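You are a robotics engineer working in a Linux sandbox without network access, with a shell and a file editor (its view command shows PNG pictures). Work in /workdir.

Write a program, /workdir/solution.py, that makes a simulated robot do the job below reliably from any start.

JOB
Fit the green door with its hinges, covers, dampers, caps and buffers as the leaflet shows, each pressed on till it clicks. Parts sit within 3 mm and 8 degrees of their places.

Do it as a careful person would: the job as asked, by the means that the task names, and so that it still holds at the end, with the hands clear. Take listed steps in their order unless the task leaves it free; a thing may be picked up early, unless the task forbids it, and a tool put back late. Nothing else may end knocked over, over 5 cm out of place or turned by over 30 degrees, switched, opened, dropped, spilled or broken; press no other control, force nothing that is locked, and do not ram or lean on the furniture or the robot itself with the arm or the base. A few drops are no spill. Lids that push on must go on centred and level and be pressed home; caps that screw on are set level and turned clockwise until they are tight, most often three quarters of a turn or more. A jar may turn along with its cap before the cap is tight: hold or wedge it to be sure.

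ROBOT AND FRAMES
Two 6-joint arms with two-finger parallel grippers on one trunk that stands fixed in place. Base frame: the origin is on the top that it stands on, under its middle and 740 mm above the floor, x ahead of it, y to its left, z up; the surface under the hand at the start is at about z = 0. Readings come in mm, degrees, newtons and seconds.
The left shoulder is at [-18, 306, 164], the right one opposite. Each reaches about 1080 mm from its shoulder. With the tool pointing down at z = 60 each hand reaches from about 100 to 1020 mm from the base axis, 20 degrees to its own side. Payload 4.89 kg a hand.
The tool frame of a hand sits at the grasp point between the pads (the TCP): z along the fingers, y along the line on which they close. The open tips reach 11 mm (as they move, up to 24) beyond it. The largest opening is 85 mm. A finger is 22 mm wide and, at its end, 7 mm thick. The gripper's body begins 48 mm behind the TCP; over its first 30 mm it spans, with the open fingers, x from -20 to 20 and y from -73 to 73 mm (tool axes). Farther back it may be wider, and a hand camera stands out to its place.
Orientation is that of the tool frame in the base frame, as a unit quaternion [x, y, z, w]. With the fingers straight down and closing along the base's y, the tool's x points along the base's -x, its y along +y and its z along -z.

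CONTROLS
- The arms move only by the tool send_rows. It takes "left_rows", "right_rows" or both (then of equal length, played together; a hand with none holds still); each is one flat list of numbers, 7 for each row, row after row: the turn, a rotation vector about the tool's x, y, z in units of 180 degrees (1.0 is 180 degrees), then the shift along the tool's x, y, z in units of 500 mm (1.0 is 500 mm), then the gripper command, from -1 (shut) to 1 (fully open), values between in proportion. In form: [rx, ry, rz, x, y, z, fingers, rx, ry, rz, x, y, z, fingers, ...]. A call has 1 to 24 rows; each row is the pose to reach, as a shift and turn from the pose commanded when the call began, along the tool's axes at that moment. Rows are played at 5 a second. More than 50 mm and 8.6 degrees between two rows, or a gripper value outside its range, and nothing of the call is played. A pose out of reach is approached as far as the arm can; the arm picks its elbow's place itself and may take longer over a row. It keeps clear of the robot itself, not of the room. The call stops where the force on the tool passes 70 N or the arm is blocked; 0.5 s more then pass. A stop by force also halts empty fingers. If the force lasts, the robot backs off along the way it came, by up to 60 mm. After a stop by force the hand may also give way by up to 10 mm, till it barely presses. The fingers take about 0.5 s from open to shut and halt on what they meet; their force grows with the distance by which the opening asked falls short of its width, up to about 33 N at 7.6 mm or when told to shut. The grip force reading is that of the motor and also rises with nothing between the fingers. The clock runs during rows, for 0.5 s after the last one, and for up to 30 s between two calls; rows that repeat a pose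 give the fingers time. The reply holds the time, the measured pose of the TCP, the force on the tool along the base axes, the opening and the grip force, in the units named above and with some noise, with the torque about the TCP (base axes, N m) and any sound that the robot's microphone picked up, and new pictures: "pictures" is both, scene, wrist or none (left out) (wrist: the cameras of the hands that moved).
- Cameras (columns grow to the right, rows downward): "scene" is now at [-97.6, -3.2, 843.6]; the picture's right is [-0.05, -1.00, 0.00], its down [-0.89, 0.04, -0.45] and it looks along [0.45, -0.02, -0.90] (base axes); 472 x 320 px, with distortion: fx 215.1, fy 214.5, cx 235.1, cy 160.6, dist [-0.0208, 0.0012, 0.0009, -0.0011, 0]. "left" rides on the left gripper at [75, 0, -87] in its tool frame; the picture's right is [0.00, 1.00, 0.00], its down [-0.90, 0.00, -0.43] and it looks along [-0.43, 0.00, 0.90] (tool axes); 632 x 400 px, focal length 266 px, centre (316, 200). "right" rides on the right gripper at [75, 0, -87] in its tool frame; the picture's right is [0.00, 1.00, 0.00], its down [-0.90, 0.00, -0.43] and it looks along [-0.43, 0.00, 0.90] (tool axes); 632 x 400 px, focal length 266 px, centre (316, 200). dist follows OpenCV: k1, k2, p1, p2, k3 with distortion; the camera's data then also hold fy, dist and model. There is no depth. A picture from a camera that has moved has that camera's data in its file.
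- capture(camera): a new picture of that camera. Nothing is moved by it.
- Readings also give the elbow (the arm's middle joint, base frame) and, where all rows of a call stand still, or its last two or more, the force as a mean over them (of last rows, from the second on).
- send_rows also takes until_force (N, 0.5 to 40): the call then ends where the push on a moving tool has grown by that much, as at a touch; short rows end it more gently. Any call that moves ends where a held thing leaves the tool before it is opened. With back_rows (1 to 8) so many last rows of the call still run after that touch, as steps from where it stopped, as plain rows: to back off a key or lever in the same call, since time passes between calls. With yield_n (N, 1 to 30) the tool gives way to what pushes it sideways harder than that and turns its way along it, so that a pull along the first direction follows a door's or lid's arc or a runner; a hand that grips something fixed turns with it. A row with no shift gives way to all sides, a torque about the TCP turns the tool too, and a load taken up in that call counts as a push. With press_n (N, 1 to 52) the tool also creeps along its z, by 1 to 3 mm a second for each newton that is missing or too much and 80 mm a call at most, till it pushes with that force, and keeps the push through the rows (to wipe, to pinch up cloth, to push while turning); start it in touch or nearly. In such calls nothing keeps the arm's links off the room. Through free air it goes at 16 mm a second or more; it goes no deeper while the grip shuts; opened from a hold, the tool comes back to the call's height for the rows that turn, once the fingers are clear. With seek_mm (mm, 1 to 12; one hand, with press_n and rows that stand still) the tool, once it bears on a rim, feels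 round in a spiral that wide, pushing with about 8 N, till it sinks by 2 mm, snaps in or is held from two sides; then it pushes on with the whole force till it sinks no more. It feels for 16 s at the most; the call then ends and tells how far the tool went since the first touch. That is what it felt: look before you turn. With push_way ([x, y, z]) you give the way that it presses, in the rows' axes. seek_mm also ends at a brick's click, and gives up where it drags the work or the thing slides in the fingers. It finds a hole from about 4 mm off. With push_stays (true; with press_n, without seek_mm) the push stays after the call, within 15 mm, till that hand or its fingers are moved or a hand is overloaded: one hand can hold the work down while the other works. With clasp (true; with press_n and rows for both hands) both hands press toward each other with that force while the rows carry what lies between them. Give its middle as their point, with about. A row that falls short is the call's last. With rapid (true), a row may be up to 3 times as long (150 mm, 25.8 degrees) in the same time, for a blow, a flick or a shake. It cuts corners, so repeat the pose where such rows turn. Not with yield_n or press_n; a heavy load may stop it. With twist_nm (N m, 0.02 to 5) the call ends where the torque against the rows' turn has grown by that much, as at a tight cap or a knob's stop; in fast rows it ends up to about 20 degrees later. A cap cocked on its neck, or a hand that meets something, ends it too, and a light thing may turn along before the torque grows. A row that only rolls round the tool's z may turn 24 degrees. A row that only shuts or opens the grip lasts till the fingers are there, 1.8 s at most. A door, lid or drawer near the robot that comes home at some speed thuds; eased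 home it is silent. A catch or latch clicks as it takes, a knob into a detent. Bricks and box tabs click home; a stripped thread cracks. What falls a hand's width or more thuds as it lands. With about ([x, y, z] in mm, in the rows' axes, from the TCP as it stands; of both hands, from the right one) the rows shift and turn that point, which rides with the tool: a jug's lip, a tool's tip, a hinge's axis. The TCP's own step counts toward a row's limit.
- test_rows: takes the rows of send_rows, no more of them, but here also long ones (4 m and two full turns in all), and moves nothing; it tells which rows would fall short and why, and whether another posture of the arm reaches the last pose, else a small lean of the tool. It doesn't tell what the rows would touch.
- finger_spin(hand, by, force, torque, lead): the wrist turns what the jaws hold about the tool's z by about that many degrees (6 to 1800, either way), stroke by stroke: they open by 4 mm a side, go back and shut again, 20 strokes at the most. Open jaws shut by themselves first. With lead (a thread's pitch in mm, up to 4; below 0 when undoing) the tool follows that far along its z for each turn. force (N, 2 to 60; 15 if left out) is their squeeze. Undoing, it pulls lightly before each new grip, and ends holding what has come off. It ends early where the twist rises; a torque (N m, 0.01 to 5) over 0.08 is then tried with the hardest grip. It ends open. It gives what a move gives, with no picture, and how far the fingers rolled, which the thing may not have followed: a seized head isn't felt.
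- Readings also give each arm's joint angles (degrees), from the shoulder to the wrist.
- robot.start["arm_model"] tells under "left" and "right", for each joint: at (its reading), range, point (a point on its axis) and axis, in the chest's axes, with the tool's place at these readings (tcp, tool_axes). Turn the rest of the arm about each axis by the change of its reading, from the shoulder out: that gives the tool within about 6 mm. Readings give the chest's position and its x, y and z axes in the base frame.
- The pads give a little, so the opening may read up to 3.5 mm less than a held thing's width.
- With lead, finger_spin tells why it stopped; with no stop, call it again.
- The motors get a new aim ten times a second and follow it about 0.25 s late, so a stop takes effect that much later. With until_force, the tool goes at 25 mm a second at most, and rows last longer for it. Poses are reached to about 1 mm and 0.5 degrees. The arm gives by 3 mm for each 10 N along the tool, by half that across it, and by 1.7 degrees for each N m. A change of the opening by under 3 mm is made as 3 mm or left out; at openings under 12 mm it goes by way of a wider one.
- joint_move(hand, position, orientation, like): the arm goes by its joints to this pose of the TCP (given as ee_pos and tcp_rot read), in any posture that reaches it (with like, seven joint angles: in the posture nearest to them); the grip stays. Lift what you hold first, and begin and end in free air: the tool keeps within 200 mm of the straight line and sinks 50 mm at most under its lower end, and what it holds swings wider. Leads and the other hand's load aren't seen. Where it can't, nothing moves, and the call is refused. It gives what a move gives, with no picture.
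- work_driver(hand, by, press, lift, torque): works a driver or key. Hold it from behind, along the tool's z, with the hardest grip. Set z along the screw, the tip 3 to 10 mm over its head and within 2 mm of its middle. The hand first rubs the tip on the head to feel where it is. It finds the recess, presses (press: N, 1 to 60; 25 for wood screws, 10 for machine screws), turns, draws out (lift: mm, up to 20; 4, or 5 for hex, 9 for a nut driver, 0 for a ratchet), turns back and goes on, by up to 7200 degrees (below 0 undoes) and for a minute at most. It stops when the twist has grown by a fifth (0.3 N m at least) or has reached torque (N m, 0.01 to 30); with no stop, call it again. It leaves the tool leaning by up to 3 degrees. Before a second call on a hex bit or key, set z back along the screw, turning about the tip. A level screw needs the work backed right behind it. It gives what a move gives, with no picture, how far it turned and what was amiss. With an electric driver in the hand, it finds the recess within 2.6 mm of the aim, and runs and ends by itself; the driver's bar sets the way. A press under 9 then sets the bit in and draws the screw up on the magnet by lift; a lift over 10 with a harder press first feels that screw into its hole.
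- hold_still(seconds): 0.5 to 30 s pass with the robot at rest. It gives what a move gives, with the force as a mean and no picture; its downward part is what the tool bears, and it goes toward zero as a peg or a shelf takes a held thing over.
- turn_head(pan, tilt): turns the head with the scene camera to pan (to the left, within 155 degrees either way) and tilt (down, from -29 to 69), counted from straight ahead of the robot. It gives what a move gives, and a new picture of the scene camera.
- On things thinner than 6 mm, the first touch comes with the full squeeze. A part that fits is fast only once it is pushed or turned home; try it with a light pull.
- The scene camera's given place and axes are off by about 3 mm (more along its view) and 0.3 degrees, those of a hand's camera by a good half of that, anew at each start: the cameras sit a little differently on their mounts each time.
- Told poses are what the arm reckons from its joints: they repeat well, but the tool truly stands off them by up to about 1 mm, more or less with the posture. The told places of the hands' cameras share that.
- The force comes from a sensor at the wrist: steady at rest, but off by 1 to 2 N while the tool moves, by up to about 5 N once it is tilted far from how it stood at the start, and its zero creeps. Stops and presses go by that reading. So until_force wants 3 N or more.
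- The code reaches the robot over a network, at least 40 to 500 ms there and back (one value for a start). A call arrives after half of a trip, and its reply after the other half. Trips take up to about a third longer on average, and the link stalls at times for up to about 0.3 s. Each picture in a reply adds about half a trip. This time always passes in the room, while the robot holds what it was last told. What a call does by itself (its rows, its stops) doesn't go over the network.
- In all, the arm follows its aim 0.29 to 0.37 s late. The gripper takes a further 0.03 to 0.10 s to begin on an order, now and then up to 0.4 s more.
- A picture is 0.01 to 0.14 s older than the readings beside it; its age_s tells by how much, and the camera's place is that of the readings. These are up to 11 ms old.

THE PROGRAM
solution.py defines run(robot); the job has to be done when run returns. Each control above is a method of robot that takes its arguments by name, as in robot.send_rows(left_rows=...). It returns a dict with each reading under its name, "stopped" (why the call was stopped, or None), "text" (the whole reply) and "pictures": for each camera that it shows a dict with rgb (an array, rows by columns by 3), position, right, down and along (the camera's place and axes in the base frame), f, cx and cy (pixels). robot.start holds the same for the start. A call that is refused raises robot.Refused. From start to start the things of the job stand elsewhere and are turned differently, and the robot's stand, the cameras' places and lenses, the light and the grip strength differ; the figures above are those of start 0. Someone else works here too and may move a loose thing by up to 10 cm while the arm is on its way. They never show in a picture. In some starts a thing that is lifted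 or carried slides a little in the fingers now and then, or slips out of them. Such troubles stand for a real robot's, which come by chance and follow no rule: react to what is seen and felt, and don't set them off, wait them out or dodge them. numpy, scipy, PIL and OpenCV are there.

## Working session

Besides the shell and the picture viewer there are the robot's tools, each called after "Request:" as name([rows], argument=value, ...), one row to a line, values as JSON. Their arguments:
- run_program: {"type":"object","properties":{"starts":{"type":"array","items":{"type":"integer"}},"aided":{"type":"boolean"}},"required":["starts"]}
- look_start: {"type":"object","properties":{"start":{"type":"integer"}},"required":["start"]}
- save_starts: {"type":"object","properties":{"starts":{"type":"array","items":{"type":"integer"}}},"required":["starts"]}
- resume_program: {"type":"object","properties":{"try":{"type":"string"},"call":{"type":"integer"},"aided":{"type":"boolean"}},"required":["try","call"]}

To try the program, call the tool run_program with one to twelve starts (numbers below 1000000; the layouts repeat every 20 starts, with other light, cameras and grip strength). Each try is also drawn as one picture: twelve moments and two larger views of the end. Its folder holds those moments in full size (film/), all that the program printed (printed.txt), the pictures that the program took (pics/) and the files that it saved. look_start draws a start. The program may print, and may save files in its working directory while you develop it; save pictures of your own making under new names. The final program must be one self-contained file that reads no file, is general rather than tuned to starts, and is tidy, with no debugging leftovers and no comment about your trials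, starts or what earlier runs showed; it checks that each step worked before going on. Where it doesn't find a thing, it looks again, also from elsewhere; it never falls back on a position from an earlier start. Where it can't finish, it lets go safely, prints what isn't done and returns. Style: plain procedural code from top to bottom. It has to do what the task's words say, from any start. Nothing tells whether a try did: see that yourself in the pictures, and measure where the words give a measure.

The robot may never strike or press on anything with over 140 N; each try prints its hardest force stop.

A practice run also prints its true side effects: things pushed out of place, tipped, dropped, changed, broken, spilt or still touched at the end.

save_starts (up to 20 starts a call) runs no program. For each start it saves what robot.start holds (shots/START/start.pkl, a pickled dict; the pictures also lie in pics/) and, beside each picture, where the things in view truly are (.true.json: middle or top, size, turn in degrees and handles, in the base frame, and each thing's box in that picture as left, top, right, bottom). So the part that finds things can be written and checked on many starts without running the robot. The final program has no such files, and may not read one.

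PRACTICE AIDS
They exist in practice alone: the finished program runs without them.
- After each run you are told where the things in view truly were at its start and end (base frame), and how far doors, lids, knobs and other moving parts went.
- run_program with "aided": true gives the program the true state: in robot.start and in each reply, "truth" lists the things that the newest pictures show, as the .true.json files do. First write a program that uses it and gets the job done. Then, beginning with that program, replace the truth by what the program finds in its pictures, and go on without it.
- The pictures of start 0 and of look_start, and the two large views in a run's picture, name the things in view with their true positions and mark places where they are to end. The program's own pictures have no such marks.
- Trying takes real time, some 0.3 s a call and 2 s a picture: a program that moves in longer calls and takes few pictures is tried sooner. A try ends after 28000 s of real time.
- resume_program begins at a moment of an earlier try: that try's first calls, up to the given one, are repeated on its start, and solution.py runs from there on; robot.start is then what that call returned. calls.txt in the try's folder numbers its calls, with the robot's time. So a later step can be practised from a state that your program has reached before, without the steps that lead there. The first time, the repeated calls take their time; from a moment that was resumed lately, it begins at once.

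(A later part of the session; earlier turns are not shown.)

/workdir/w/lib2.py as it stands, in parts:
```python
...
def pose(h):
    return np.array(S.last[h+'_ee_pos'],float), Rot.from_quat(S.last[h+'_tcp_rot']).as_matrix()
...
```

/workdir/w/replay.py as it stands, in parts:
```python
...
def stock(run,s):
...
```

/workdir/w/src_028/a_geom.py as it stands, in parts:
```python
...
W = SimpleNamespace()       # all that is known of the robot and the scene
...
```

View /tmp/o2.png

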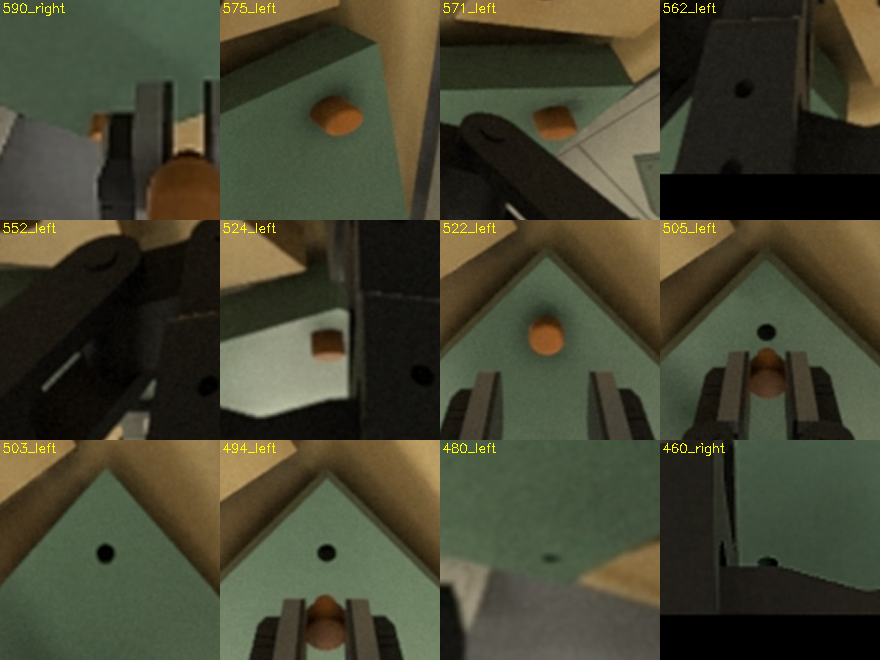

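View /workdir/runs/034_start244/film.png

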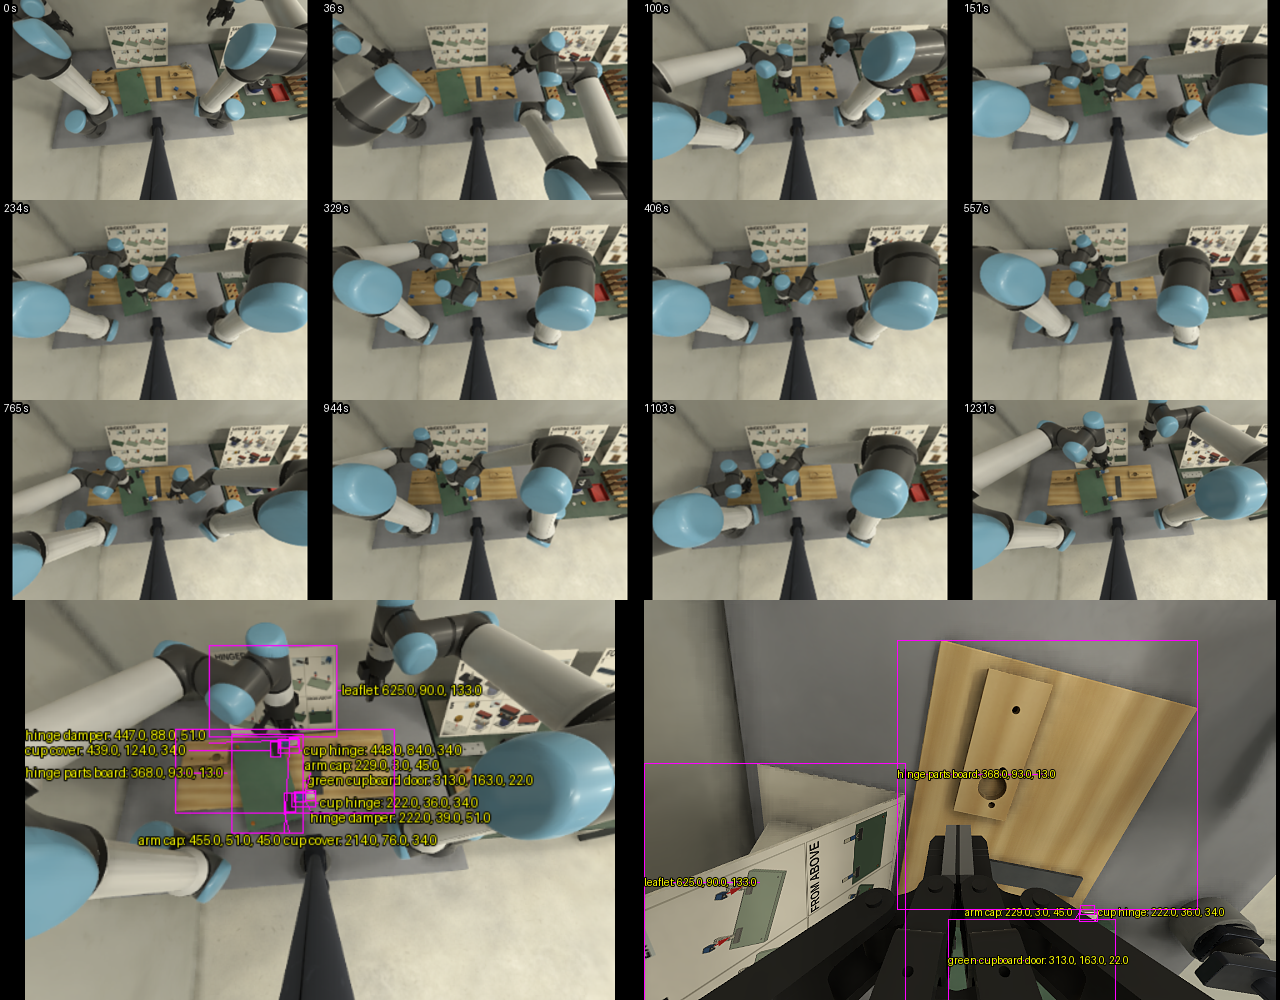

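```bash
cd /workdir; sed -n 205,258p src/g_act.py; echo ------; sed -n 1,260p src/f_plan.py
```

```text
        if differs(part.kind, part.in_hand, inv(stop.grasp)) < 1.5 and moved < 6:
            return stop
        anew = plan_leave(hand, [goal for goal in seat_goals(part) if np.allclose(goal[1], seat)])
        if anew is None:
            raise Setback(f"the {part.kind} or the door has shifted")
        return anew

    go(hand, tool(stop.lift + BACK_OFF))
    stop = look_again([take_view(hand)])
    hold_door(hand, [tool(stop.lift), tool(stop.lift + BACK_OFF)], part.kind, seat)
    aside = glance(hand, tool(HOVER))
    go(hand, tool(HOVER))
    stop = look_again([aside, take_view(hand)])
    zero, down = force(hand), -W.door[:3, Z]
    come_down(hand, tool(stop.lift if stop.lift > 1 else -2), down, 14 - stop.lift, 4)
    if max(stop.lift + 2, 2.5 if part.kind == "cover" else 5) < height() < 14:
        feel_in(hand, down)
    if height() > (10 if part.kind == "hinge" else 7):
        back_off(hand, -down, BACK_OFF - height())
        raise Setback(f"the {part.kind} did not go into its seat")
    for along in PRESS_SHIFTS[part.kind] if stop.lift < 1 else ():
        if along and W.clicks == clicks:
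            slide(hand, tool(3, along / 3), 2)
            come_down(hand, tool(-2, along), down, 5, 4)
        if W.clicks == clicks:
            press(hand, part, zero, height)
    ease(hand, zero)
    let_go(hand, stop.gape)
    if W.clicks == clicks:
        pose, score = fit(MODELS[part.kind], part.pose, [take_view(hand)], COARSE, blinds(part), (part.pose, 3))
        if score < 0.3 or not lies_on(part.kind, pose, seat):
            raise Setback(f"the {part.kind} is not seen to lie on its seat")
    return W.clicks > clicks


def press_home(part, seat):
    """Press a part that lies on its seat with the shut fingertips. Tells whether it has clicked."""
    plan, clicks = plan_press(part, seat), W.clicks
    if plan is None:
        raise Setback(f"no finger can get at the {part.kind}")
    (hand, pose), up = plan, W.door[:3, Z]

    def height():
        return put(inv(W.door @ seat) @ tool_pose(hand), (0, 0, tip_reach(0)))[Z] - PRESS_SPOTS[part.kind][Z]

    go(hand, shift(*up * 22) @ pose, 0)
    if W.holder is None:
        hold_door(hand, [pose, shift(*up * 22) @ pose], part.kind, seat)
    zero, lift = force(hand), max(0, (inv(W.door @ seat) @ part.pose)[Z, 3])
    come_down(hand, shift(*-up * (lift + 2)) @ pose, -up, lift + 7, 4)
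    if height() < 12:
        part.presses += press(hand, part, zero, height)
    back_off(hand, up, BACK_OFF)
    return W.clicks > clicks
------
# ---------------------------------------------------------------- planning

PINCH = 100         # the cost of a mere pinch with the fingers' corners, which is no good for fitting a part
# The ways to take each kind: the axis along which the fingers close, the slab between the two faces,
# the area of a firm hold, the best place for its middle, and a cost.
GRIPS = {
    "hinge": [(Y, box(19, 83, -8, 8, 8.5, 21.5), 250, (31, 0, 15), 0)]
    + [(Y, shift(0, 0, 15) @ turn(X, a) @ box(19, 83, -10, 10, -4.5, 4.5), 180, (31, 0, 15), PINCH)
       for a in (-66, -48, 48, 66)],
    "cover": [(Y, box(-11, 11, -34.5, 34.5, -4, 3.5), 110, (0, 0, 1), 0),
              (X, box(-11.5, 11.5, -34, 34, -2, 3.5), 90, (0, 0, 1), 2)],
    "damper": [(Y, box(-13, 13, -11.5, 11.5, -10, 10), 290, (0, 0, 3), 0),
               (X, box(-25, 14, -3, 3, 1.5, 7.5), 36, (-5.5, 0, 4.5), 12),
               (Z, box(-13, 13, -11, 11, -10.5, 10.5), 330, (0, 0, 0), 14)],
    "cap": [(Y, box(-14.5, 14.5, -11.2, 11.2, -6, 5.5), 180, (0, 0, 1), 0),
            (X, box(-15, 15, -11, 11, 0, 5.5), 110, (0, 0, 3), 8),
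            (Z, box(-14.5, 14.5, -11, 11, -6, 6), 330, (0, 0, 0), 14)],
    "buffer": [(Y, box(-0.5, 0.5, -7, 7, 0.5, 7.5), 5.2, (0, 0, 4.5), 0),
               (Y, box(-0.5, 0.5, -3.8, 3.8, -7.5, -1), 3.2, (0, 0, -5.5), 0),
               (Z, box(-3, 3, -3, 3, -9, 9), 30, (0, 0, 0), 6),
               (Y, box(-4, -3, -6.8, 6.8, 2, 6), 1.5, (-3.5, 0, 4), PINCH)],
}
# Where a fingertip presses each kind home, and with about what force it clicks.
PRESS_SPOTS = {"hinge": (-9, 0, 2), "cover": (-1, 0, 4), "damper": (0, 0, 10.5), "cap": (0, 0, 6), "buffer": (0, 0, 9)}
CLICK_FORCE = {"hinge": 22, "cover": 18, "damper": 16, "cap": 8, "buffer": 14}
# At which shifts along its seat each kind is pressed while it is still in the grip, till it clicks.
PRESS_SHIFTS = {"hinge": (), "cover": (0, -2.6, 2.6), "damper": (0, 2.6, -2.6), "cap": (0, 2.6, -2.6), "buffer": (0,)}
DOOR_WEIGHT, HOLD_FORCES = 7.0, (16, 26, 38, 50)
HOVER, BACK_OFF, HANDOVER_COST = 26.0, 45.0, 35.0


@functools.cache
def grasps(kind):
    """All grasps of a kind: tool poses in the part's frame, with widths, costs, families and fingertip corners."""
    found, (margin, pitch) = [], (1.2, 1.0) if kind == "buffer" else (0.5, 3.0)
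    for number, (axis, slab, enough, aim, extra) in enumerate(GRIPS[kind]):
        half = norm(slab[:3, :3], axis=0)
        axes = slab[:3, :3] / half
        across, width = axes[:, axis], 2 * half[axis]
        counts = [1 if k == axis else max(1, round(3 * half[k])) for k in range(3)]
        face = put(slab, list(itertools.product(*((2 * np.arange(n) + 1) / n - 1 for n in counts)))) - aim
        cell = 8 * half.prod() / width / len(face)
        tips = [(x, y * (width / 2 + 3), tip_reach(width)) for x in (-10.7, 10.7) for y in (-1, 1)]
        for degrees, offset in itertools.product(range(0, 360, 15), np.arange(-48, 55, pitch)):
            way = axes @ turn(axis, degrees)[:3, (axis + 1) % 3]
            side = np.cross(across, way)
            beside = face[np.abs(face @ side - offset) < 10.9 - margin]
            ahead = beside @ way
            for short in np.r_[-4:6:1.0, 6:17:2.0] if len(beside) else ():
                depth = ahead.max() - short
                held = (ahead < depth - margin) & (ahead > depth - 30)
                share = held.sum() * cell / enough
                for flip in (1, -1) if share > 0.45 else ():
                    T = shift(*(aim + offset * side + (depth - tip_reach(width)) * way))
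                    T[:3, :3] = np.c_[flip * side, flip * across, way]
                    cost = (extra + 25 * max(0, 1 - share) + 0.25 * norm(beside[held].mean(0)) + 0.1 * abs(offset)
                            + 2 * max(0, 3.5 - depth + ahead[held].mean()) + 0.05 * abs(short)
                            + 7 * (kind == "hinge" and T[X, X] > 0))
                    found.append((T, width, cost, hash((number, degrees, flip, round(offset / 6))), put(T, tips)))
    return SimpleNamespace(**dict(zip(("pose", "width", "cost", "family", "tips"), map(np.array, zip(*found)))))


@functools.cache
def own_cost(kind, k):
    """How near the fingers come, in a grasp, to those pieces of the part that they are not to touch."""
    g = grasps(kind)
    gripper = g.pose[k] @ gripper_boxes(g.width[k] + 4 + (g.cost[k] >= PINCH))
    return 10 * shortfall(box_gap(gripper, MODELS[kind].boxes, 3), 0.9, 1.9)


def shortfall(gap, least, wanted):
    """A cost from 0, at the wanted gap, to 1 at the least one, and endless below that."""
    return np.inf if gap < least else (max(0.0, wanted - gap) / (wanted - least)) ** 2


def boxes_near(boxes, point, distance):
    return boxes[point_gaps(point, boxes) < distance]


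def swept_fingers(width, gape):
    """Boxes round the fingers as they come along the tool's z and shut from the gape to the width."""
    wide, half_shut = gripper_boxes(gape)[:10], gripper_boxes((width + gape) / 2)[:10:5]
    return np.concatenate([wide, half_shut, shift(0, 0, -15) @ wide, shift(0, 0, -35) @ wide])


def room_cost(tool, width, gapes, boxes):
    """How tight it is for the gripper to come to a pose and to open or shut there; and the gape to use."""
    shut = tool @ gripper_boxes(width)
    tight = 12 * shortfall(min(box_gap(shut[:10], boxes, 3), box_gap(shut[10:], boxes, 9) - 6), 0.6, 2.0)
    best = np.inf, None
    for wider, cost in gapes if tight < np.inf else ():
        gape = min(width + wider, FULL_OPEN)
        gap = box_gap(tool @ swept_fingers(width, gape), boxes, 3)
        best = min(best, (cost + 12 * shortfall(gap, 0.4, 2.0), gape), key=lambda b: b[0])
        if best[0] < cost + 2:
            break
    return tight + best[0], best[1]


def reach_cost(hand, poses, boxes, other=None):
    """How awkward these tool poses are for an arm; endless if it can't take one of them."""
    postures = [solve_arm(hand, T) for T in poses]
    if any(q is None for q in postures) or np.ptp(postures, axis=0).max() > 45:
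        return np.inf
    q = np.array(postures)
    gap = arm_gap(hand, q, hand_balls(40), boxes, other or base_balls(OTHER[hand]), hand_too=False).min()
    balls = arm_balls(hand, q[0], hand_balls(40))
    shoulder = ball_gap(*balls, *base_balls(OTHER[hand], 8))
    if shoulder < 20 and ball_gap(*balls, *W.resting[OTHER[hand]]).max() < 26 - W.daring:
        return np.inf
    limit = np.minimum(q - JOINT_LOW - (0, 0, 9, 0, 0, 0), JOINT_HIGH - q).min()
    return 8 * shortfall(gap, 6, 30) + 4 * shortfall(limit, 1, 15) + min(30, max(0, 30 - shoulder))


def way_out(load, tool, boxes):
    """A free way for the hand with a part, as a shift: up, or more or less back along the tool."""
    load = np.concatenate([load, tool @ gripper_boxes(0)[10:]])
    higher = boxes[corners(boxes)[:, :, Z].max(1) > corners(load)[:, :, Z].min() + 14]
    start = min(box_gap(load, higher), 1) - 1.5
    for way in (UP, unit(UP - tool[:3, Z]), -tool[:3, Z], unit(2 * UP - 3 * tool[:3, Z] * (1, 1, 0))):
        if all(box_gap(shift(*way * far) @ load, higher, 3) > start for far in (6, 14, 24, 36, BACK_OFF)):
            return way * BACK_OFF
    return None


PICK_GAPES = ((20, 0), (12, 3), (7, 8), (4, 16))
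RELEASE_GAPES = ((12, 0), (7, 2), (4, 6))


def lean_cost(tilt):
    return np.where(tilt < 64, tilt / 8 + (tilt / 22) ** 2, np.inf)


def arm_cost(hand, tool, boxes, kind, seat):
    """The cost of a hand's coming to a tool pose, and at a seat that of the other's holding the door."""
    way = [tool, shift(0, 0, BACK_OFF) @ tool, tool @ shift(0, 0, -BACK_OFF)]
    across = abs(tool[Y, 3] - W.board[Y, 3]) / 25 * (near_hand(tool[:3, 3]) != hand)
    cost = reach_cost(hand, way, boxes) + across + 5 * len(W.balked[hand])
    return cost if seat is None or cost == np.inf else cost + plan_hold(hand, way, kind, seat)[0]


def make_stop(kind, pose, seat, grasp, width, gapes, near):
    """What it takes to get the fingers to a part at a pose, and away again."""
    tool = pose @ grasp
    tight, gape = room_cost(tool, width, gapes, near)
    way = way_out(pose @ MODELS[kind].boxes, tool, near) if tight < np.inf else None
    return SimpleNamespace(cost=np.inf if way is None else tight, gape=gape, way=way, grasp=grasp, width=width,
                           pose=pose, seat=seat, lift=0 if seat is None else (inv(W.door @ seat) @ pose)[Z, 3])


def make_site(kind, pose, boxes, gapes, firm, seat=None, extra=0.0):
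    """A pose at which a part is to be taken or left, with a first guess at the cost of each grasp there."""
    g = grasps(kind)
    tilt = np.degrees(np.arccos(np.clip(-g.pose[:, :3, Z] @ pose[Z, :3], -1, 1)))
    guess = extra + lean_cost(tilt) + np.where((g.cost >= PINCH) & firm, np.inf, 0)
    gaps = point_gaps(put(pose, g.tips[guess < np.inf]), boxes_near(boxes, pose[:3, 3], 90)).min((1, 2), initial=9)
    guess[guess < np.inf] += np.where(gaps < 0.6, np.inf, 12 * (np.maximum(0, 2 - gaps) / 1.4) ** 2)
    return SimpleNamespace(kind=kind, pose=pose, seat=seat, gapes=gapes, guess=guess, boxes=boxes,
                           near=boxes_near(boxes, pose[:3, 3], 230), arms={}, room={})


def out_of_reach(hand, tool):
    """Whether an arm has no posture for a tool pose, or only one like those that it has balked at."""
    q = solve_arm(hand, tool)
    return q is None or any((np.abs(q - balked) < (4, 4, 4, 9, 9, 30)).all() for balked in W.balked[hand])


def site_cost(site, hand, k, limit):
    """The cost of a grasp at a site for a hand, or anything above the limit once that is passed."""
    g = grasps(site.kind)
    tool = site.pose @ g.pose[k]
    key = hand, *np.round(tool[:3, :3].ravel() * 8), *np.round(tool[:3, 3] / 20)
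    if key not in site.arms:
        site.arms[key] = arm_cost(hand, tool, site.boxes, site.kind, site.seat)
    cost = site.guess[k] + site.arms[key]
    if cost >= limit or own_cost(site.kind, k) == np.inf or out_of_reach(hand, tool):
        return np.inf
    if k not in site.room:
        site.room[k] = make_stop(site.kind, site.pose, site.seat, g.pose[k], g.width[k], site.gapes, site.near)
    return cost + site.room[k].cost + own_cost(site.kind, k) / 2


def stop_at(site, hand, k):
    return SimpleNamespace(hand=hand, effort=site_cost(site, hand, k, np.inf), **vars(site.room[k]))


def in_order(table):
    """The finite entries of a table, least first, as (value, row, column)."""
    rows, columns = np.nonzero(np.isfinite(table))
    order = np.argsort(table[rows, columns])
    return zip(table[rows, columns][order], rows[order], columns[order])


def plan_direct(pick, places):
    best, tries = SimpleNamespace(cost=np.inf), 0
    own = grasps(pick.kind).cost
    for guess, j, k in in_order(np.array([own + pick.guess + place.guess for place in places])):
        tries += best.cost < np.inf
        if guess >= best.cost - 20 * (tries > 600):
            break
        for hand in HANDS:
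            cost = own[k] + site_cost(pick, hand, k, best.cost - own[k] - places[j].guess[k])
            if cost < best.cost:
                cost += site_cost(places[j], hand, k, best.cost - cost)
            if cost < best.cost:
                best = SimpleNamespace(cost=cost, pick=stop_at(pick, hand, k), place=stop_at(places[j], hand, k),
                                       meeting=None)
    return best


def good_stops(sites, hand, count):
    """The best grasps at these sites for a hand, no two of one family."""
    g, found = grasps(sites[0].kind), {}
    for _, j, k in in_order(np.array([g.cost + site.guess for site in sites])):
        if len(found) >= count:
            break
        old = found.get(g.family[k], (np.inf,))[0]
        cost = g.cost[k] + site_cost(sites[j], hand, k, old - g.cost[k])
        if cost < old:
            found[g.family[k]] = cost, stop_at(sites[j], hand, k)
    return list(found.values())


def plan_meeting(giver, taker, boxes):
    """Where in the air a part is best passed from one grasp to the other: (cost, its pose)."""
    best = np.inf, None
    turns = Rotation.random(500, random_state=1).as_matrix()
    tilts = sum(np.degrees(np.arccos(-turns[:, Z] @ stop.grasp[:3, Z])) ** 2 for stop in (giver, taker)) / 1000
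    for R, tilt in sorted(zip(turns, tilts), key=lambda t: t[1])[:200]:
        for place in (0, -60, 130), (0, 20, 150), (0, -40, 210):
            pose = shift(*put(W.board, place))
            pose[:3, :3], cost, balls = R, tilt + place[Z] / 60, None
            for stop in giver, taker:
                way = [pose @ stop.grasp @ shift(0, 0, -back) for back in (0, BACK_OFF)]
                cost += reach_cost(stop.hand, way, boxes, balls) if cost < best[0] else np.inf
                if cost < best[0] and balls is None:
                    balls = arm_balls(stop.hand, solve_arm(stop.hand, way[0]), hand_balls(0)[:0])
                if cost < best[0] and box_gap(way[0] @ gripper_boxes(50), boxes) < 20:
                    cost = np.inf
            if cost < best[0]:
                best = cost, pose
    return best


def plan_handover(pick, places, limit):
    """Take the part with one hand and pass it to the other, which gets a better hold of it."""
    pairs, best = [], SimpleNamespace(cost=limit)
    for hand in HANDS:
        givers = good_stops([pick], hand, 60)
        for (a, giver), (b, taker) in itertools.product(givers, good_stops(places, OTHER[hand], 24) if givers else ()):
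            pairs.append((HANDOVER_COST + a + b, giver, taker))
    meetings = 0
    for cost, giver, taker in sorted(pairs, key=lambda pair: pair[0]):
        if cost >= best.cost or meetings > (8 if best.cost < limit else 40):
            break
        for one, two, wider in (giver, taker, 10), (taker, giver, 14):
            gape = min(one.width + wider, FULL_OPEN)
            moving = np.concatenate([swept_fingers(one.width, gape), gripper_boxes(one.width)])
            if cost < best.cost:
                cost += 8 * shortfall(box_gap(one.grasp @ moving, two.grasp @ gripper_boxes(two.width), 4), 1.4, 3.5)
```

```bash
cd /workdir; sed -n 260,497p src/f_plan.py; cat w/dev.py; nproc
```

```text
                cost += 8 * shortfall(box_gap(one.grasp @ moving, two.grasp @ gripper_boxes(two.width), 4), 1.4, 3.5)
        if cost < best.cost:
            meetings += 1
            more, pose = plan_meeting(giver, taker, pick.boxes)
            if cost + more < best.cost:
                best = SimpleNamespace(cost=cost + more, pick=giver, place=taker, meeting=pose)
    return best


def plan_carry(part, goals):
    """The best way to bring a part to one of the goals, each (pose, seat or None, cost); or None."""
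    boxes, firm = scene_boxes(part), any(seat is not None for _, seat, _ in goals)
    pick = make_site(part.kind, part.pose, widened(boxes, 1.2 * (part.bumps % 3)), PICK_GAPES, firm)
    pick.guess += W.random.uniform(0, 3 * part.setbacks, len(pick.guess))
    places = [make_site(part.kind, pose, boxes, RELEASE_GAPES, firm, seat, cost) for pose, seat, cost in goals]
    best = plan_direct(pick, places)
    if best.cost > (HANDOVER_COST + 15 if firm else 3 * PINCH):
        best = min(best, plan_handover(pick, places, best.cost), key=lambda plan: plan.cost)
    return best if best.cost < np.inf else None


def plan_leave(hand, goals):
    """At which of the goals a hand can best leave its part, held as it is, if need be from a little higher; or None."""
    part, boxes, best = W.load[hand], scene_boxes(), (np.inf, None)
    for goal, seat, extra in goals:
        for lift in (0, 3, 6, 12) if seat is None else (0, 1.5, 3):
            pose = shift(0, 0, lift) @ goal
            tool = pose @ inv(part.in_hand)
            cost = extra + 5 * lift + lean_cost(angle(tool[:3, Z], -UP))
            if cost < best[0]:
                stop = make_stop(part.kind, pose, seat, inv(part.in_hand), W.width[hand], RELEASE_GAPES,
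                                 boxes_near(boxes, pose[:3, 3], 230))
                cost += stop.cost
            if cost < best[0] and stop.lift < 6.6:
                cost += arm_cost(hand, tool, boxes, part.kind, seat)
                best = min(best, (cost, SimpleNamespace(hand=hand, **vars(stop))), key=lambda b: b[0])
    return best[1]


def lying_on(kind, seat):
    """The loose parts that take up the room of a seat for that kind."""
    room = W.door @ seat @ MODELS[kind].boxes
    return [p for p in W.parts if p.seat is None and box_gap(part_boxes([p]), room) < 2]


def seat_goals(part):
    """The free seats for a part, but for one that its fellow lies on. A buffer may be let go part way in."""
    kind = part.kind
    seats = [seat for seat in free_seats(kind) if all(p.kind != kind or p is part for p in lying_on(kind, seat))]
    lifts = ((0, 0), (3, 3), (5, 7)) if kind == "buffer" else ((0, 0),)
    return [(W.door @ seat @ twin @ shift(0, 0, lift), seat @ twin, cost) for seat in seats
            for twin in twins(kind)[::3 if kind == "buffer" else 1] for lift, cost in lifts]


def work_boxes():
    """The room that the work on the hinges needs beside the door."""
    return W.door @ np.array(CUPS) @ box(0, 90, -15, 15, -40, 40)


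def rest_goals(part, lying, on_door):
    """Places with room all round to lay a part down: best upright, else on its side or as it was lying."""
    model, start = MODELS[part.kind], lying[:3, 3]
    things = np.concatenate([W.board @ SURROUNDINGS[1:], W.board @ BOARD_BOXES[1:], work_boxes(),
                             part_boxes(p for p in W.parts if p is not part)])
    with_door = np.concatenate([things, W.door @ MODELS["door"].boxes])
    grounds = [(W.board @ shift(0, 0, BOARD_TOP), 385 - model.radius, 135 - model.radius, with_door),
               (W.board @ shift(0, -215, 0), 300, 20, np.concatenate([with_door, HEAD_POST]))]
    if on_door:
        grounds.append((W.door @ shift(0, -15, 0), 100, 20, things[point_gaps(W.door[:3, 3], things) > 26]))
    attitudes = [(turn(Y, 90 * (part.kind == "buffer")), 0), (shift(*-start) @ lying, 40)]
    if part.kind in ("damper", "cap") and lying[Z, Z] < -0.5:
        attitudes += [(turn(X, 90), 20), (turn(X, -90), 20)]
    spots = []
    for ground, half_x, half_y, boxes in grounds:
        points = ground_grid(ground, half_x, half_y, 20).reshape(-1, 3)
        room = point_gaps(points + 5 * UP, boxes).min(1) - model.radius
        reach = norm(np.abs(points[:, :2]) - SHOULDER[:2], axis=1)
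        costs = (np.maximum(0, 55 - room) / 3 + np.maximum(0, 330 - reach) / 20 + norm(points - start, axis=1) / 50
                 + np.maximum(0, 230 - points[:, X]) / 10 + W.random.uniform(0, 2, len(points)))
        for _ in range(2):
            k = costs.argmin()
            if room[k] > 8:
                spots.append((costs[k], points[k], ground))
            costs[norm(points - points[k], axis=1) < 120] = np.inf
    goals = []
    for cost, point, ground in sorted(spots, key=lambda spot: spot[0])[:3]:
        for (attitude, more), yaw in itertools.product(attitudes, np.arange(0, 360, 45) + W.random.uniform(0, 45)):
            pose = turn(Z, yaw) @ attitude @ shift(*-model.middle)
            pose = shift(0, 0, 0.5 - put(pose, model.points)[:, Z].min()) @ pose
            goals.append((shift(*point - ground[:3, 3]) @ ground @ pose, None, cost + more))
    return goals


def plan_next(part):
    """Plan to carry a part to its seat or else aside, also if it is much better got at for that; or None.

    For a part that is hard to get at, the arms dare to come nearer to the robot, which stops them if that is too near.
    Once that has happened often, the part is now and then left to be pushed instead.
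    """
    best, balks = (np.inf, None, 0), sum(map(len, W.balked.values()))
    if balks > 3 and part.setbacks % 5 == 3:
        return None
    for W.daring, aside in itertools.product((0, 6, 12, 24), (False, True)):
        extra = 2 * W.daring * (1 + balks) + (10 + 20 * part.moves) * aside
        if extra + 20 < best[0]:
            plan = plan_carry(part, rest_goals(part, part.pose, True) if aside else seat_goals(part))
            if plan is not None:
                trouble = plan.cost if aside else plan.pick.effort
                trouble += W.random.uniform(0, 5 * part.setbacks) * (trouble > 30)
                best = min(best, (extra + trouble, plan, W.daring), key=lambda b: b[0])
    _, plan, W.daring = best
    return plan


def steadiness(kind, seat, holds, force):
    """How far inside its bearing the load on the door stays, when it is held at points and a part is pressed on."""
    if W.bearing is None or differs("door", W.bearing[0], W.door) > 2:
        points = door_bearing()
        W.bearing = W.door, ConvexHull(np.concatenate([points + c for c in circle(1, 4)])).equations
    spot = put(seat, PRESS_SPOTS[kind])[:2]
    loads = [(force * holds + push * spot) / (DOOR_WEIGHT + force + push) for push in (0, 1.2 * CLICK_FORCE[kind] + 3)]
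    return -(np.array(loads) @ W.bearing[1][:, :2].T + W.bearing[1][:, 2]).max((0, 2))


def fingertip_pose(point, yaw, lean=0.0, toward=0.0):
    """The tool with its shut fingertips on a point; its top leans that much toward a heading."""
    tilt = turn(Z, toward) @ turn(Y, lean) @ turn(Z, -toward)
    return shift(*point) @ tilt @ turn(Z, yaw) @ DOWN @ shift(0, 0, -tip_reach(0))


def plan_hold(worker, work_poses, kind, seat):
    """How the other hand is to hold the door while a part is pressed on: (cost, tool pose or None, force)."""
    if steadiness(kind, seat, np.zeros((1, 2)), 0)[0] > 14:
        return 0, None, 0
    hand, boxes, extra = OTHER[worker], scene_boxes(), hand_balls(0)
    middles, radii = arm_balls(worker, np.array([solve_arm(worker, T) for T in work_poses]), hand_balls(60))
    work = middles.reshape(-1, 3), np.tile(radii, len(work_poses))
    holds = ground_grid(np.eye(4), 160, 80, 20).reshape(-1, 3)
    margins = np.array([steadiness(kind, seat, holds[:, :2], force) for force in HOLD_FORCES])
    strains = np.where(margins < 3, np.inf, np.maximum(0, 28 - margins) / 3 + np.array(HOLD_FORCES)[:, None] / 12)
    points = put(W.door, holds)
    room = norm(points[:, None] - middles[0, -20:], axis=2).min(1)
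    costs = strains.min(0) + np.maximum(0, 230 - room) / 25 + norm(points - W.shoulder[hand], axis=1) / 300
    holes = W.door @ np.concatenate([CUPS @ box(-18, 18, -18, 18, 0, 1), BUFFER_HOLES @ box(-1, 1, -1, 1, 0, 1)])
    costs[(room < 70) | (point_gaps(points, np.concatenate([part_boxes(W.parts), holes])).min(1) < 26)] = np.inf
    best = np.inf, None, 0
    for _ in range(10):
        k = costs.argmin()
        if costs[k] + 0.5 >= best[0]:
            break
        away = np.degrees(np.arctan2(*(points[k] - middles[0, -20])[1::-1]))
        for lean, yaw in [(0, a) for a in range(0, 360, 45)] + list(itertools.product((15, 30), (90, 270))):
            cost = costs[k] + lean / 8
            pose = fingertip_pose(points[k], away + yaw, lean, away)
            q = solve_arm(hand, pose) if cost + 0.5 < best[0] else None
            if q is not None:
                cost += 14 * shortfall(ball_gap(*arm_balls(hand, q, extra), *work), 16, 70) + abs(q[5]) / 400
            if q is not None and cost < best[0]:
                cost += reach_cost(hand, [pose, shift(0, 0, 30) @ pose], boxes, base_balls(worker))
                if cost < best[0] and box_gap(shift(0, 0, 15) @ pose @ gripper_boxes(0), boxes) > 8:
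                    best = cost, pose, HOLD_FORCES[strains[:, k].argmin()]
        costs[norm(points - points[k], axis=1) < 30] = np.inf
    return best


def plan_press(part, seat):
    """How a hand is to press on a part with its shut fingertips: (hand, tool pose at the touch), or None."""
    boxes, best = scene_boxes(part), (np.inf, None)
    near = boxes_near(scene_boxes(), part.pose[:3, 3], 230)
    spot = put(part.pose, PRESS_SPOTS[part.kind])
    for hand, lean, yaw in itertools.product(HANDS, (0, 12, -12, 24, -24), range(0, 360, 15)):
        pose = W.door @ fingertip_pose(put(inv(W.door), spot), yaw, lean, yaw + 90)
        q = solve_arm(hand, pose)
        if q is not None and hand != W.holder:
            cost = abs(lean) / 2 + np.abs(q - posture(hand)).max() / 30 + norm(tool_pose(hand)[:3, 3] - spot) / 80
            if cost < best[0]:
                cost += 8 * shortfall(box_gap(shift(0, 0, 4 + abs(lean) / 8) @ pose @ gripper_boxes(0), near), 0.3, 3)
            if cost < best[0]:
                way = [pose, shift(0, 0, 25) @ pose]
                cost += reach_cost(hand, way, boxes, standing_balls(OTHER[hand]) if W.holder else None)
            if cost < best[0] and W.holder is None:
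                cost += plan_hold(hand, way, part.kind, seat)[0]
            if cost < best[0]:
                best = cost, (hand, pose)
    return best[1]


def on_board(point):
    return (np.abs(put(inv(W.board), point)[:2]) < (390, 140)).all()


def shove_moves(part):
    """The shifts by which a part can slide along the ground, each with the cost of the place that it comes to."""
    model, moves = MODELS[part.kind], []
    points, middle = put(part.pose, model.at) + UP, middle_of(part)
    boxes = boxes_near(scene_boxes(part), middle, 320)
    higher = boxes[corners(boxes)[:, :, Z].max(1) > points[:, Z].min() + 2]
    least = np.minimum(0, point_gaps(points, higher).min(0)) - 1
    for way in np.c_[circle(1, 24), np.zeros(24)] @ W.board[:3, :3].T:
        for far in range(10, 130, 10):
            end, room = middle + way * far, point_gaps(points + way * far, higher).min(0)
            if (room < least).any() or end[X] < min(130, middle[X]) or on_board(middle) > on_board(end):
                break
            if far % 30 == 0:
                cost = (far / 20 + max(0, 280 - norm(np.abs(end[:2]) - SHOULDER[:2])) / 4 + W.random.uniform(0, 4)
                        + (25 - room.min(initial=25)) / 2 + norm(end - W.board[:3, 3]) / 12)
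                moves.append((cost, way * far))
    return sorted(moves, key=lambda move: move[0])


def plan_shove(thing, boxes, moves, heights, spread):
    """How a hand can push a thing, given by its boxes, by one of the moves; or None.

    Its fingertips are at one of these heights, and spread that far or else shut.
    """
    middle, best = np.average(thing[:, :3, 3], 0, np.abs(np.linalg.det(thing))), (np.inf, None)
    leans = [(0, 0)] + list(itertools.product((20, 35, 50), range(0, 360, 45)))
    shapes = {(spread, 0), (spread, 180), (0, 0), (0, 90), (0, 180), (0, 270)}
    for (extra, move), (lean, toward), (width, roll), height in itertools.product(moves, leans, shapes, heights):
        way, fingers = unit(move), gripper_boxes(width)
        yaw = math.degrees(math.atan2(way[Y], way[X]))
        pose = fingertip_pose(middle, yaw + roll, lean, yaw + toward)
        narrow = (spread - width) / 3 + 5 * (width == roll % 180 == 0)
        cost = extra + lean_cost(lean) + width * abs(pose[Z, Y]) + narrow + (height - heights[0]) / 2
        if cost >= best[0] or all(solve_arm(hand, pose) is None for hand in HANDS):
            continue
        pose = shift(0, 0, height - corners(pose @ fingers)[..., Z].min()) @ pose
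        while box_gap(pose @ fingers, thing) < 3:
            pose = shift(*-2 * way) @ pose
        path = [shift(*share * (move + 4 * way)) @ pose for share in np.linspace(0, 1, 7)]
        if all(box_gap(shift(*way * far) @ pose @ fingers, thing) > -1.5 for far in (7, 11, 15)):
            continue
        cost += 8 * shortfall(min(box_gap(T @ fingers, boxes, 4) for T in path), 1.5, 4)
        for hand in HANDS if cost < best[0] else ():
            total = cost + sum(reach_cost(hand, [T, shift(0, 0, BACK_OFF) @ T], boxes) for T in path[::3]) / 3
            if total < best[0]:
                best = total, SimpleNamespace(hand=hand, start=pose, end=path[-1], width=width)
    return best[1]
import sys,pickle,json,time,glob,os
sys.path.insert(0,'/workdir/w')
SRC=sorted(glob.glob('/workdir/src/[a-z]_*.py'))
for f in SRC: exec(compile(open(f).read(),f,'exec'))
from mont import mont
np.set_printoptions(precision=2,suppress=True,linewidth=170)
def truth(s):
    out={}
    for f in glob.glob(f'/workdir/shots/{s%20}/pics/*.true.json'):
        for o in json.load(open(f))['things']: out[(o['name'],tuple(o['centre']))]=o
    return list(out.values())
def load_start(s):
    return begin(SimpleNamespace(start=pickle.load(open(f'/workdir/shots/{s}/start.pkl','rb'))))
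def load_run(name):
    d=pickle.load(open(f'/workdir/runs/{name}/dev.pkl','rb'))
    s=int(name.split('start')[1])
    if not hasattr(W,'camera'): load_start(s%20)
    for k,v in d['state'].items(): setattr(W,k,v)
    views=[]
    for i,x in enumerate(d['views']):
        v=SimpleNamespace(**x); v.rgb=cv2.imdecode(x['png'],1); v.image=cv2.GaussianBlur(v.rgb.astype(np.float32),(0,0),0.6); v.number=i; views.append(v)
    return views,d['log']
def draw(kind,T,view,size=260,r=None,boxes=NO_BOXES,gamma=0.7,dots=True):
    m=MODELS[kind]; e=edges_seen(m,T,view,boxes)
    uv=project(view,put(T,m.points))[0]
    c=(uv.min(0)+uv.max(0))/2; r=r or (uv.max(0)-uv.min(0)).max()/2+10; sc=size/(2*r)
    A=np.array([[sc,0,size/2-c[0]*sc],[0,sc,size/2-c[1]*sc]])
    im=cv2.warpAffine(view.rgb,A,(size,size),flags=cv2.INTER_CUBIC)
    im=(255*(im/255.)**gamma).astype(np.uint8)
    if dots and len(e[0]):
        for p in project(view,put(T,e[1]))[0]@A[:,:2].T+A[:,2]: cv2.circle(im,(int(round(p[0])),int(round(p[1]))),1,(255,0,255),-1)
    return im
def at_view(v):
    _at(v)
    for p in W.parts: p.bumps=getattr(p,"bumps",0); p.moves=getattr(p,"moves",0); p.rechecked=getattr(p,"rechecked",False); p.clicked_at=getattr(p,"clicked_at",None)
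def _at(v):
    vars(W).update(pickle.loads(v.state)); W.daring=getattr(W,"daring",0); W.resting={h:resting_balls(h) for h in HANDS} if W.board is not None else None
def draw2(kind,T,view,size=310,boxes=NO_BOXES,gamma=0.6):
    m=MODELS[kind]; e=edges_seen(m,T,view,boxes)
    uv=project(view,put(T,m.points))[0]
    c=(uv.min(0)+uv.max(0))/2; r=(uv.max(0)-uv.min(0)).max()/2+10; sc=size/(2*r)
    A=np.array([[sc,0,size/2-c[0]*sc],[0,sc,size/2-c[1]*sc]])
    im=(255*(cv2.warpAffine(view.rgb,A,(size,size),flags=cv2.INTER_CUBIC)/255.)**gamma).astype(np.uint8)
    if len(e[0]):
        off,clear,_,_=edge_offsets(m,T,view,e,1.5); g=clear*np.exp(-0.5*(off/0.7)**2)
        for p,x in zip(project(view,put(T,e[1]))[0]@A[:,:2].T+A[:,2],g): cv2.circle(im,(int(round(p[0])),int(round(p[1]))),1,(0,0,255) if x>0.6 else (255,255,0) if x>0.3 else (255,0,0),-1)
    return im
def sheet(ims,cols=5):
    ims=ims+[np.zeros_like(ims[0])]*(-len(ims)%cols)
    cv2.imwrite('/tmp/o.png',np.vstack([np.hstack(ims[i:i+cols]) for i in range(0,len(ims),cols)])[...,::-1])
def inhand(v,check=True):
    at_view(v); p=W.load[v.camera]
    if check: check_hand(v.camera,v)
    return draw2(p.kind,v.tool@p.in_hand,SimpleNamespace(**{**vars(v),'boxes':v.bare}))
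def inspected(views,n,kind):
    at_view(views[n]); v=views[n]
    p=min((p for p in W.parts if p.kind==kind and p.pose is not None and p.seat is None),key=lambda p:norm(project(v,p.pose[:3,3])[0]-v.centre))
    globals()['look_round']=lambda *a: views[n-1:n+1]
    inspect(p); return [draw2(kind,p.pose,x,boxes=blinds(p)) for x in views[n-1:n+1]]
2
```

```bash
cd /workdir; cat src/z_run.py; cat > /tmp/r.py <<'E'
exec(open('/workdir/w/replay.py').read())
views=stock('034_start254',254)
print('board',W.board); print('door',W.door)
for p in W.parts: print(p.kind,np.round(p.pose[:3,3]))
E
timeout 120 python3 /tmp/r.py
```

```text
# ---------------------------------------------------------------- the job

def begin(robot):
    W.robot, W.reading, W.clicks, W.random = robot, {}, 0, np.random.default_rng(0)
    note(robot.start)
    W.grip = {hand: min(opening(hand), FULL_OPEN) for hand in HANDS}
    W.load, W.width, W.holder = dict.fromkeys(HANDS), dict.fromkeys(HANDS), None
    W.board, W.door, W.door_known, W.bearing = None, None, False, None
    W.balked, W.daring = {hand: [] for hand in HANDS}, 0
    W.parts = [new_part(kind) for kind in KINDS for _ in SEATS[kind]]
    W.shoulder = {"left": SHOULDER, "right": put(MIRROR, SHOULDER)}
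    W.mount, W.rise = {camera: np.eye(4) for camera in (*HANDS, "scene")}, np.eye(4)
    W.gains = {camera: white_balance(picture["rgb"]) for camera, picture in robot.start["pictures"].items()}
    views = [make_view(camera, picture) for camera, picture in robot.start["pictures"].items()]
    W.camera = {view.camera: inv(view.tool) @ view.told for view in views if view.camera in HANDS}
    return views


def take_stock(views):
    """Find the board, the door and the parts."""
    for pan, tilt in (0, 62), (25, 55), (-25, 55), (None, None):
        W.board, W.door = rough_board(views), rough_door(views)
        if W.board is not None or pan is None:
            break
        views = views + [make_view("scene", note(W.robot.turn_head(pan=pan, tilt=tilt))["pictures"]["scene"])]
    if W.board is None:
        raise Setback("the board can't be found")
    views = survey(SURVEY)
    find_board(views)
    if not find_door(views):
        search_door()
    W.resting = {hand: resting_balls(hand) for hand in HANDS}
    balance_colours(views)
    W.door_known = calibrate(views) > 0.4
    find_parts(views)


def hand_with(part):
    return next((hand for hand in HANDS if W.load[hand] is part), None)


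def take(part, plan, views):
    if plan.pick.hand != views[-1].camera:
        seen = part.pose
        with contextlib.suppress(NoView):
            views = identify(part, near_views(part, [plan.pick.hand]))
        if differs(part.kind, part.pose, seen) > 5:
            raise Setback(f"the {part.kind} is no longer as it was seen")
        part.pose = min((part.pose @ twin for twin in twins(part.kind)), key=lambda pose: apart(pose, seen)[1])
    pick_up(part, plan.pick, views)
    if plan.meeting is not None:
        hand_over(part, plan.pick, plan.place, plan.meeting)


def shove_aside(part):
    bore = bore_round(part.pose)
    if part.kind == "buffer" and bore is not None:
        return roll_buffer(part, bore)
    levels, W.daring = put(part.pose, MODELS[part.kind].points)[:, Z], 6 * (part.setbacks % 3)
    plan = plan_shove(part_boxes([part]), scene_boxes(part), shove_moves(part)[:20],
                      np.arange(levels.min() + 4, levels.max() - 3, 8)[:2], 24 * (part.kind in ("hinge", "cover")))
    if plan is None:
        raise Setback(f"the fingers can't get at a {part.kind}")
    part.pose = shift(*shove(plan)) @ part.pose


def move_aside(part, plan, views):
    """Bring a part to where there is room round it; with no plan to carry it, push it."""
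    if plan is None:
        return shove_aside(part)
    take(part, plan, views)
    lay_down(part, plan.place)
    part.moves += 1


def clear_away(part):
    views = inspect(part)
    move_aside(part, plan_carry(part, rest_goals(part, part.pose, False)), views)


def put_down(part, on_door=True):
    """Lay down a part that is in a hand."""
    hand = hand_with(part)
    stop = (plan_leave(hand, rest_goals(part, part.lying, on_door))
            or plan_leave(hand, rest_goals(part, DOWN @ part.in_hand, on_door)))
    if stop is None:
        raise Setback(f"there is no place to lay the {part.kind}")
    lay_down(part, stop)


def seen_at(part, seat, views):
    pose, score = fit(MODELS[part.kind], W.door @ seat, views, FINE, blinds(part), (W.door @ seat, 5))
    return score > 0.3 and differs(part.kind, pose, W.door @ seat) < 2.5


def confirm(part, seat, clicked):
    """See whether a part that was pressed on sits at its place. The door may have rocked meanwhile."""
    part.pose = W.door @ seat
    if clicked:
        part.clicked_at = seat
    hand = min(HANDS, key=lambda hand: norm(tool_pose(hand)[:3, 3] - middle_of(part)) + 200 * (hand == W.holder))
    leave_door()
    clicked = part.clicked_at is not None
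    if not (clicked and seen_at(part, seat, [take_view(hand)])):
        views = near_views(part)
        track_door(views)
        part.pose = W.door @ seat
        if not (clicked and seen_at(part, seat, views)):
            W.door_known, middle = False, middle_of(part)
            identify(part, views)
            if norm(middle_of(part) - middle) > 5 or not clicked and differs(part.kind, part.pose, W.door @ seat) > 2:
                raise Setback(f"the {part.kind} does not sit at its place")
            W.door_known = True
        if not clicked and part.presses < 3:
            raise Setback(f"the {part.kind} has not clicked")
    part.seat, part.pose = seat, W.door @ seat
    W.balked = {hand: [] for hand in HANDS}


def work_on(part):
    """Take the next steps with a part, from whatever state it is in."""
    hand, W.daring = hand_with(part), 0
    if not W.door_known:
        search_door()
    if hand is not None:
        check_hand(hand, take_view(hand))
        stop = plan_leave(hand, seat_goals(part)) if part.setbacks % 3 else None
        if stop is None:
            return put_down(part)
    elif part.clicked_at is not None and not part.rechecked:
        part.rechecked = True
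        return confirm(part, part.clicked_at, True)
    else:
        part.rechecked = False
        strays = [p for seat in free_seats(part.kind) for p in lying_on(part.kind, seat) if p.kind != part.kind]
        if strays and part.setbacks % 3 < 2:
            part.setbacks += 1
            return clear_away(strays[0])
        if part.pose is None:
            search_part(part)
        views, seats = inspect(part), [seat for _, seat, _ in seat_goals(part)]
        if any(differs(part.kind, part.pose, W.door @ seat) < 25 for seat in seats):
            track_door(views)
        seat = next((seat for seat in seats if lies_on(part.kind, part.pose, seat)), None)
        if seat is not None and part.setbacks % 4 != 3:
            return confirm(part, seat, press_home(part, seat))
        plan = plan_next(part)
        if plan is None or plan.place.seat is None:
            part.setbacks += 1
            if plan is None and part.setbacks % 3 == 1 and neighbours(part):
                return clear_away(neighbours(part)[0])
            return move_aside(part, plan, views)
        take(part, plan, views)
        stop = plan.place
    confirm(part, stop.seat, put_on(part, stop) or press_home(part, stop.seat))


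def clear_work_room():
    """Push the door back if it lies too near the leaflet. Take those parts away that door or hinges would run into."""
    gap = box_gap(work_boxes(), W.board @ SURROUNDINGS[1:3])
    move = W.board[:3, Y] * (gap - 22) * (gap < -5)
    room = shift(*move) @ np.concatenate([work_boxes(), W.door @ MODELS["door"].boxes if move.any() else NO_BOXES])
    for part in W.parts:
        if part.kind != "hinge" and part.pose is not None and box_gap(part_boxes([part]), room) < 12:
            clear_away(part)
    if move.any():
        others = np.concatenate([fixed_boxes(), part_boxes(W.parts)])
        plan = plan_shove(W.door @ MODELS["door"].boxes, others, [(0, move)], [W.door[Z, 3] - 9], 80)
        if plan is None:
            raise Setback("the door can't be pushed off the leaflet")
        W.door_known = False
        set_door(shift(*shove(plan)) @ W.door)
        search_door()


def attempt(step, *arguments):
    """Try a step; after a setback or any other fault, say so and take the holding hand off the door."""
    try:
        step(*arguments)
        return True
    except Exception as trouble:
        print(f"Setback: {trouble}.")
        with contextlib.suppress(Setback, W.robot.Refused):
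            leave_door()
        return False


def fit_parts():
    for kind in KINDS:
        while todo := [part for part in W.parts if part.kind == kind and part.seat is None]:
            part = next((p for p in W.load.values() if p is not None), min(todo, key=lambda p: p.setbacks // 4))
            if part.setbacks > 36:
                return
            if part.kind != kind:
                part.setbacks += not attempt(put_down, part, False)
            elif not attempt(work_on, part):
                part.setbacks += 1


def withdraw(hand):
    """Lay down what the hand still holds and raise it clear of the work."""
    if W.load[hand] is not None:
        put_down(W.load[hand])
    make_way(hand, (put(W.door, [(x, 0, 0) for x in (-120, 0, 120)]), np.full(3, 150.0)))


def run(robot):
    views = begin(robot)
    if attempt(take_stock, views) or attempt(take_stock, views):
        attempt(clear_work_room)
        fit_parts()
        for hand in HANDS:
            if not attempt(withdraw, hand):
                attempt(withdraw, hand)
    missing = [part.kind for part in W.parts if part.seat is None]
    print("Not fitted: " + ", ".join(missing) + "." if missing else "All parts are fitted.")
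door True
cal 0.7884674401182499
board [[  0.01   1.     0.   363.11]
 [ -1.     0.01  -0.    92.78]
 [ -0.    -0.     1.     0.  ]
 [  0.     0.     0.     1.  ]]
door [[ -0.06  -1.     0.   356.13]
 [  1.    -0.06  -0.   119.96]
 [  0.     0.     1.    34.47]
 [  0.     0.     0.     1.  ]]
hinge [417. 351.  26.]
hinge [ 498. -244.   24.]
cover [ 289. -254.   12.]
cover [253. 389.  15.]
damper [ 268. -153.   20.]
damper [325. 432.  20.]
cap [279. 446.  17.]
cap [ 348. -304.   15.]
buffer [295. 348.  17.]
buffer [ 375. -146.   14.]
```

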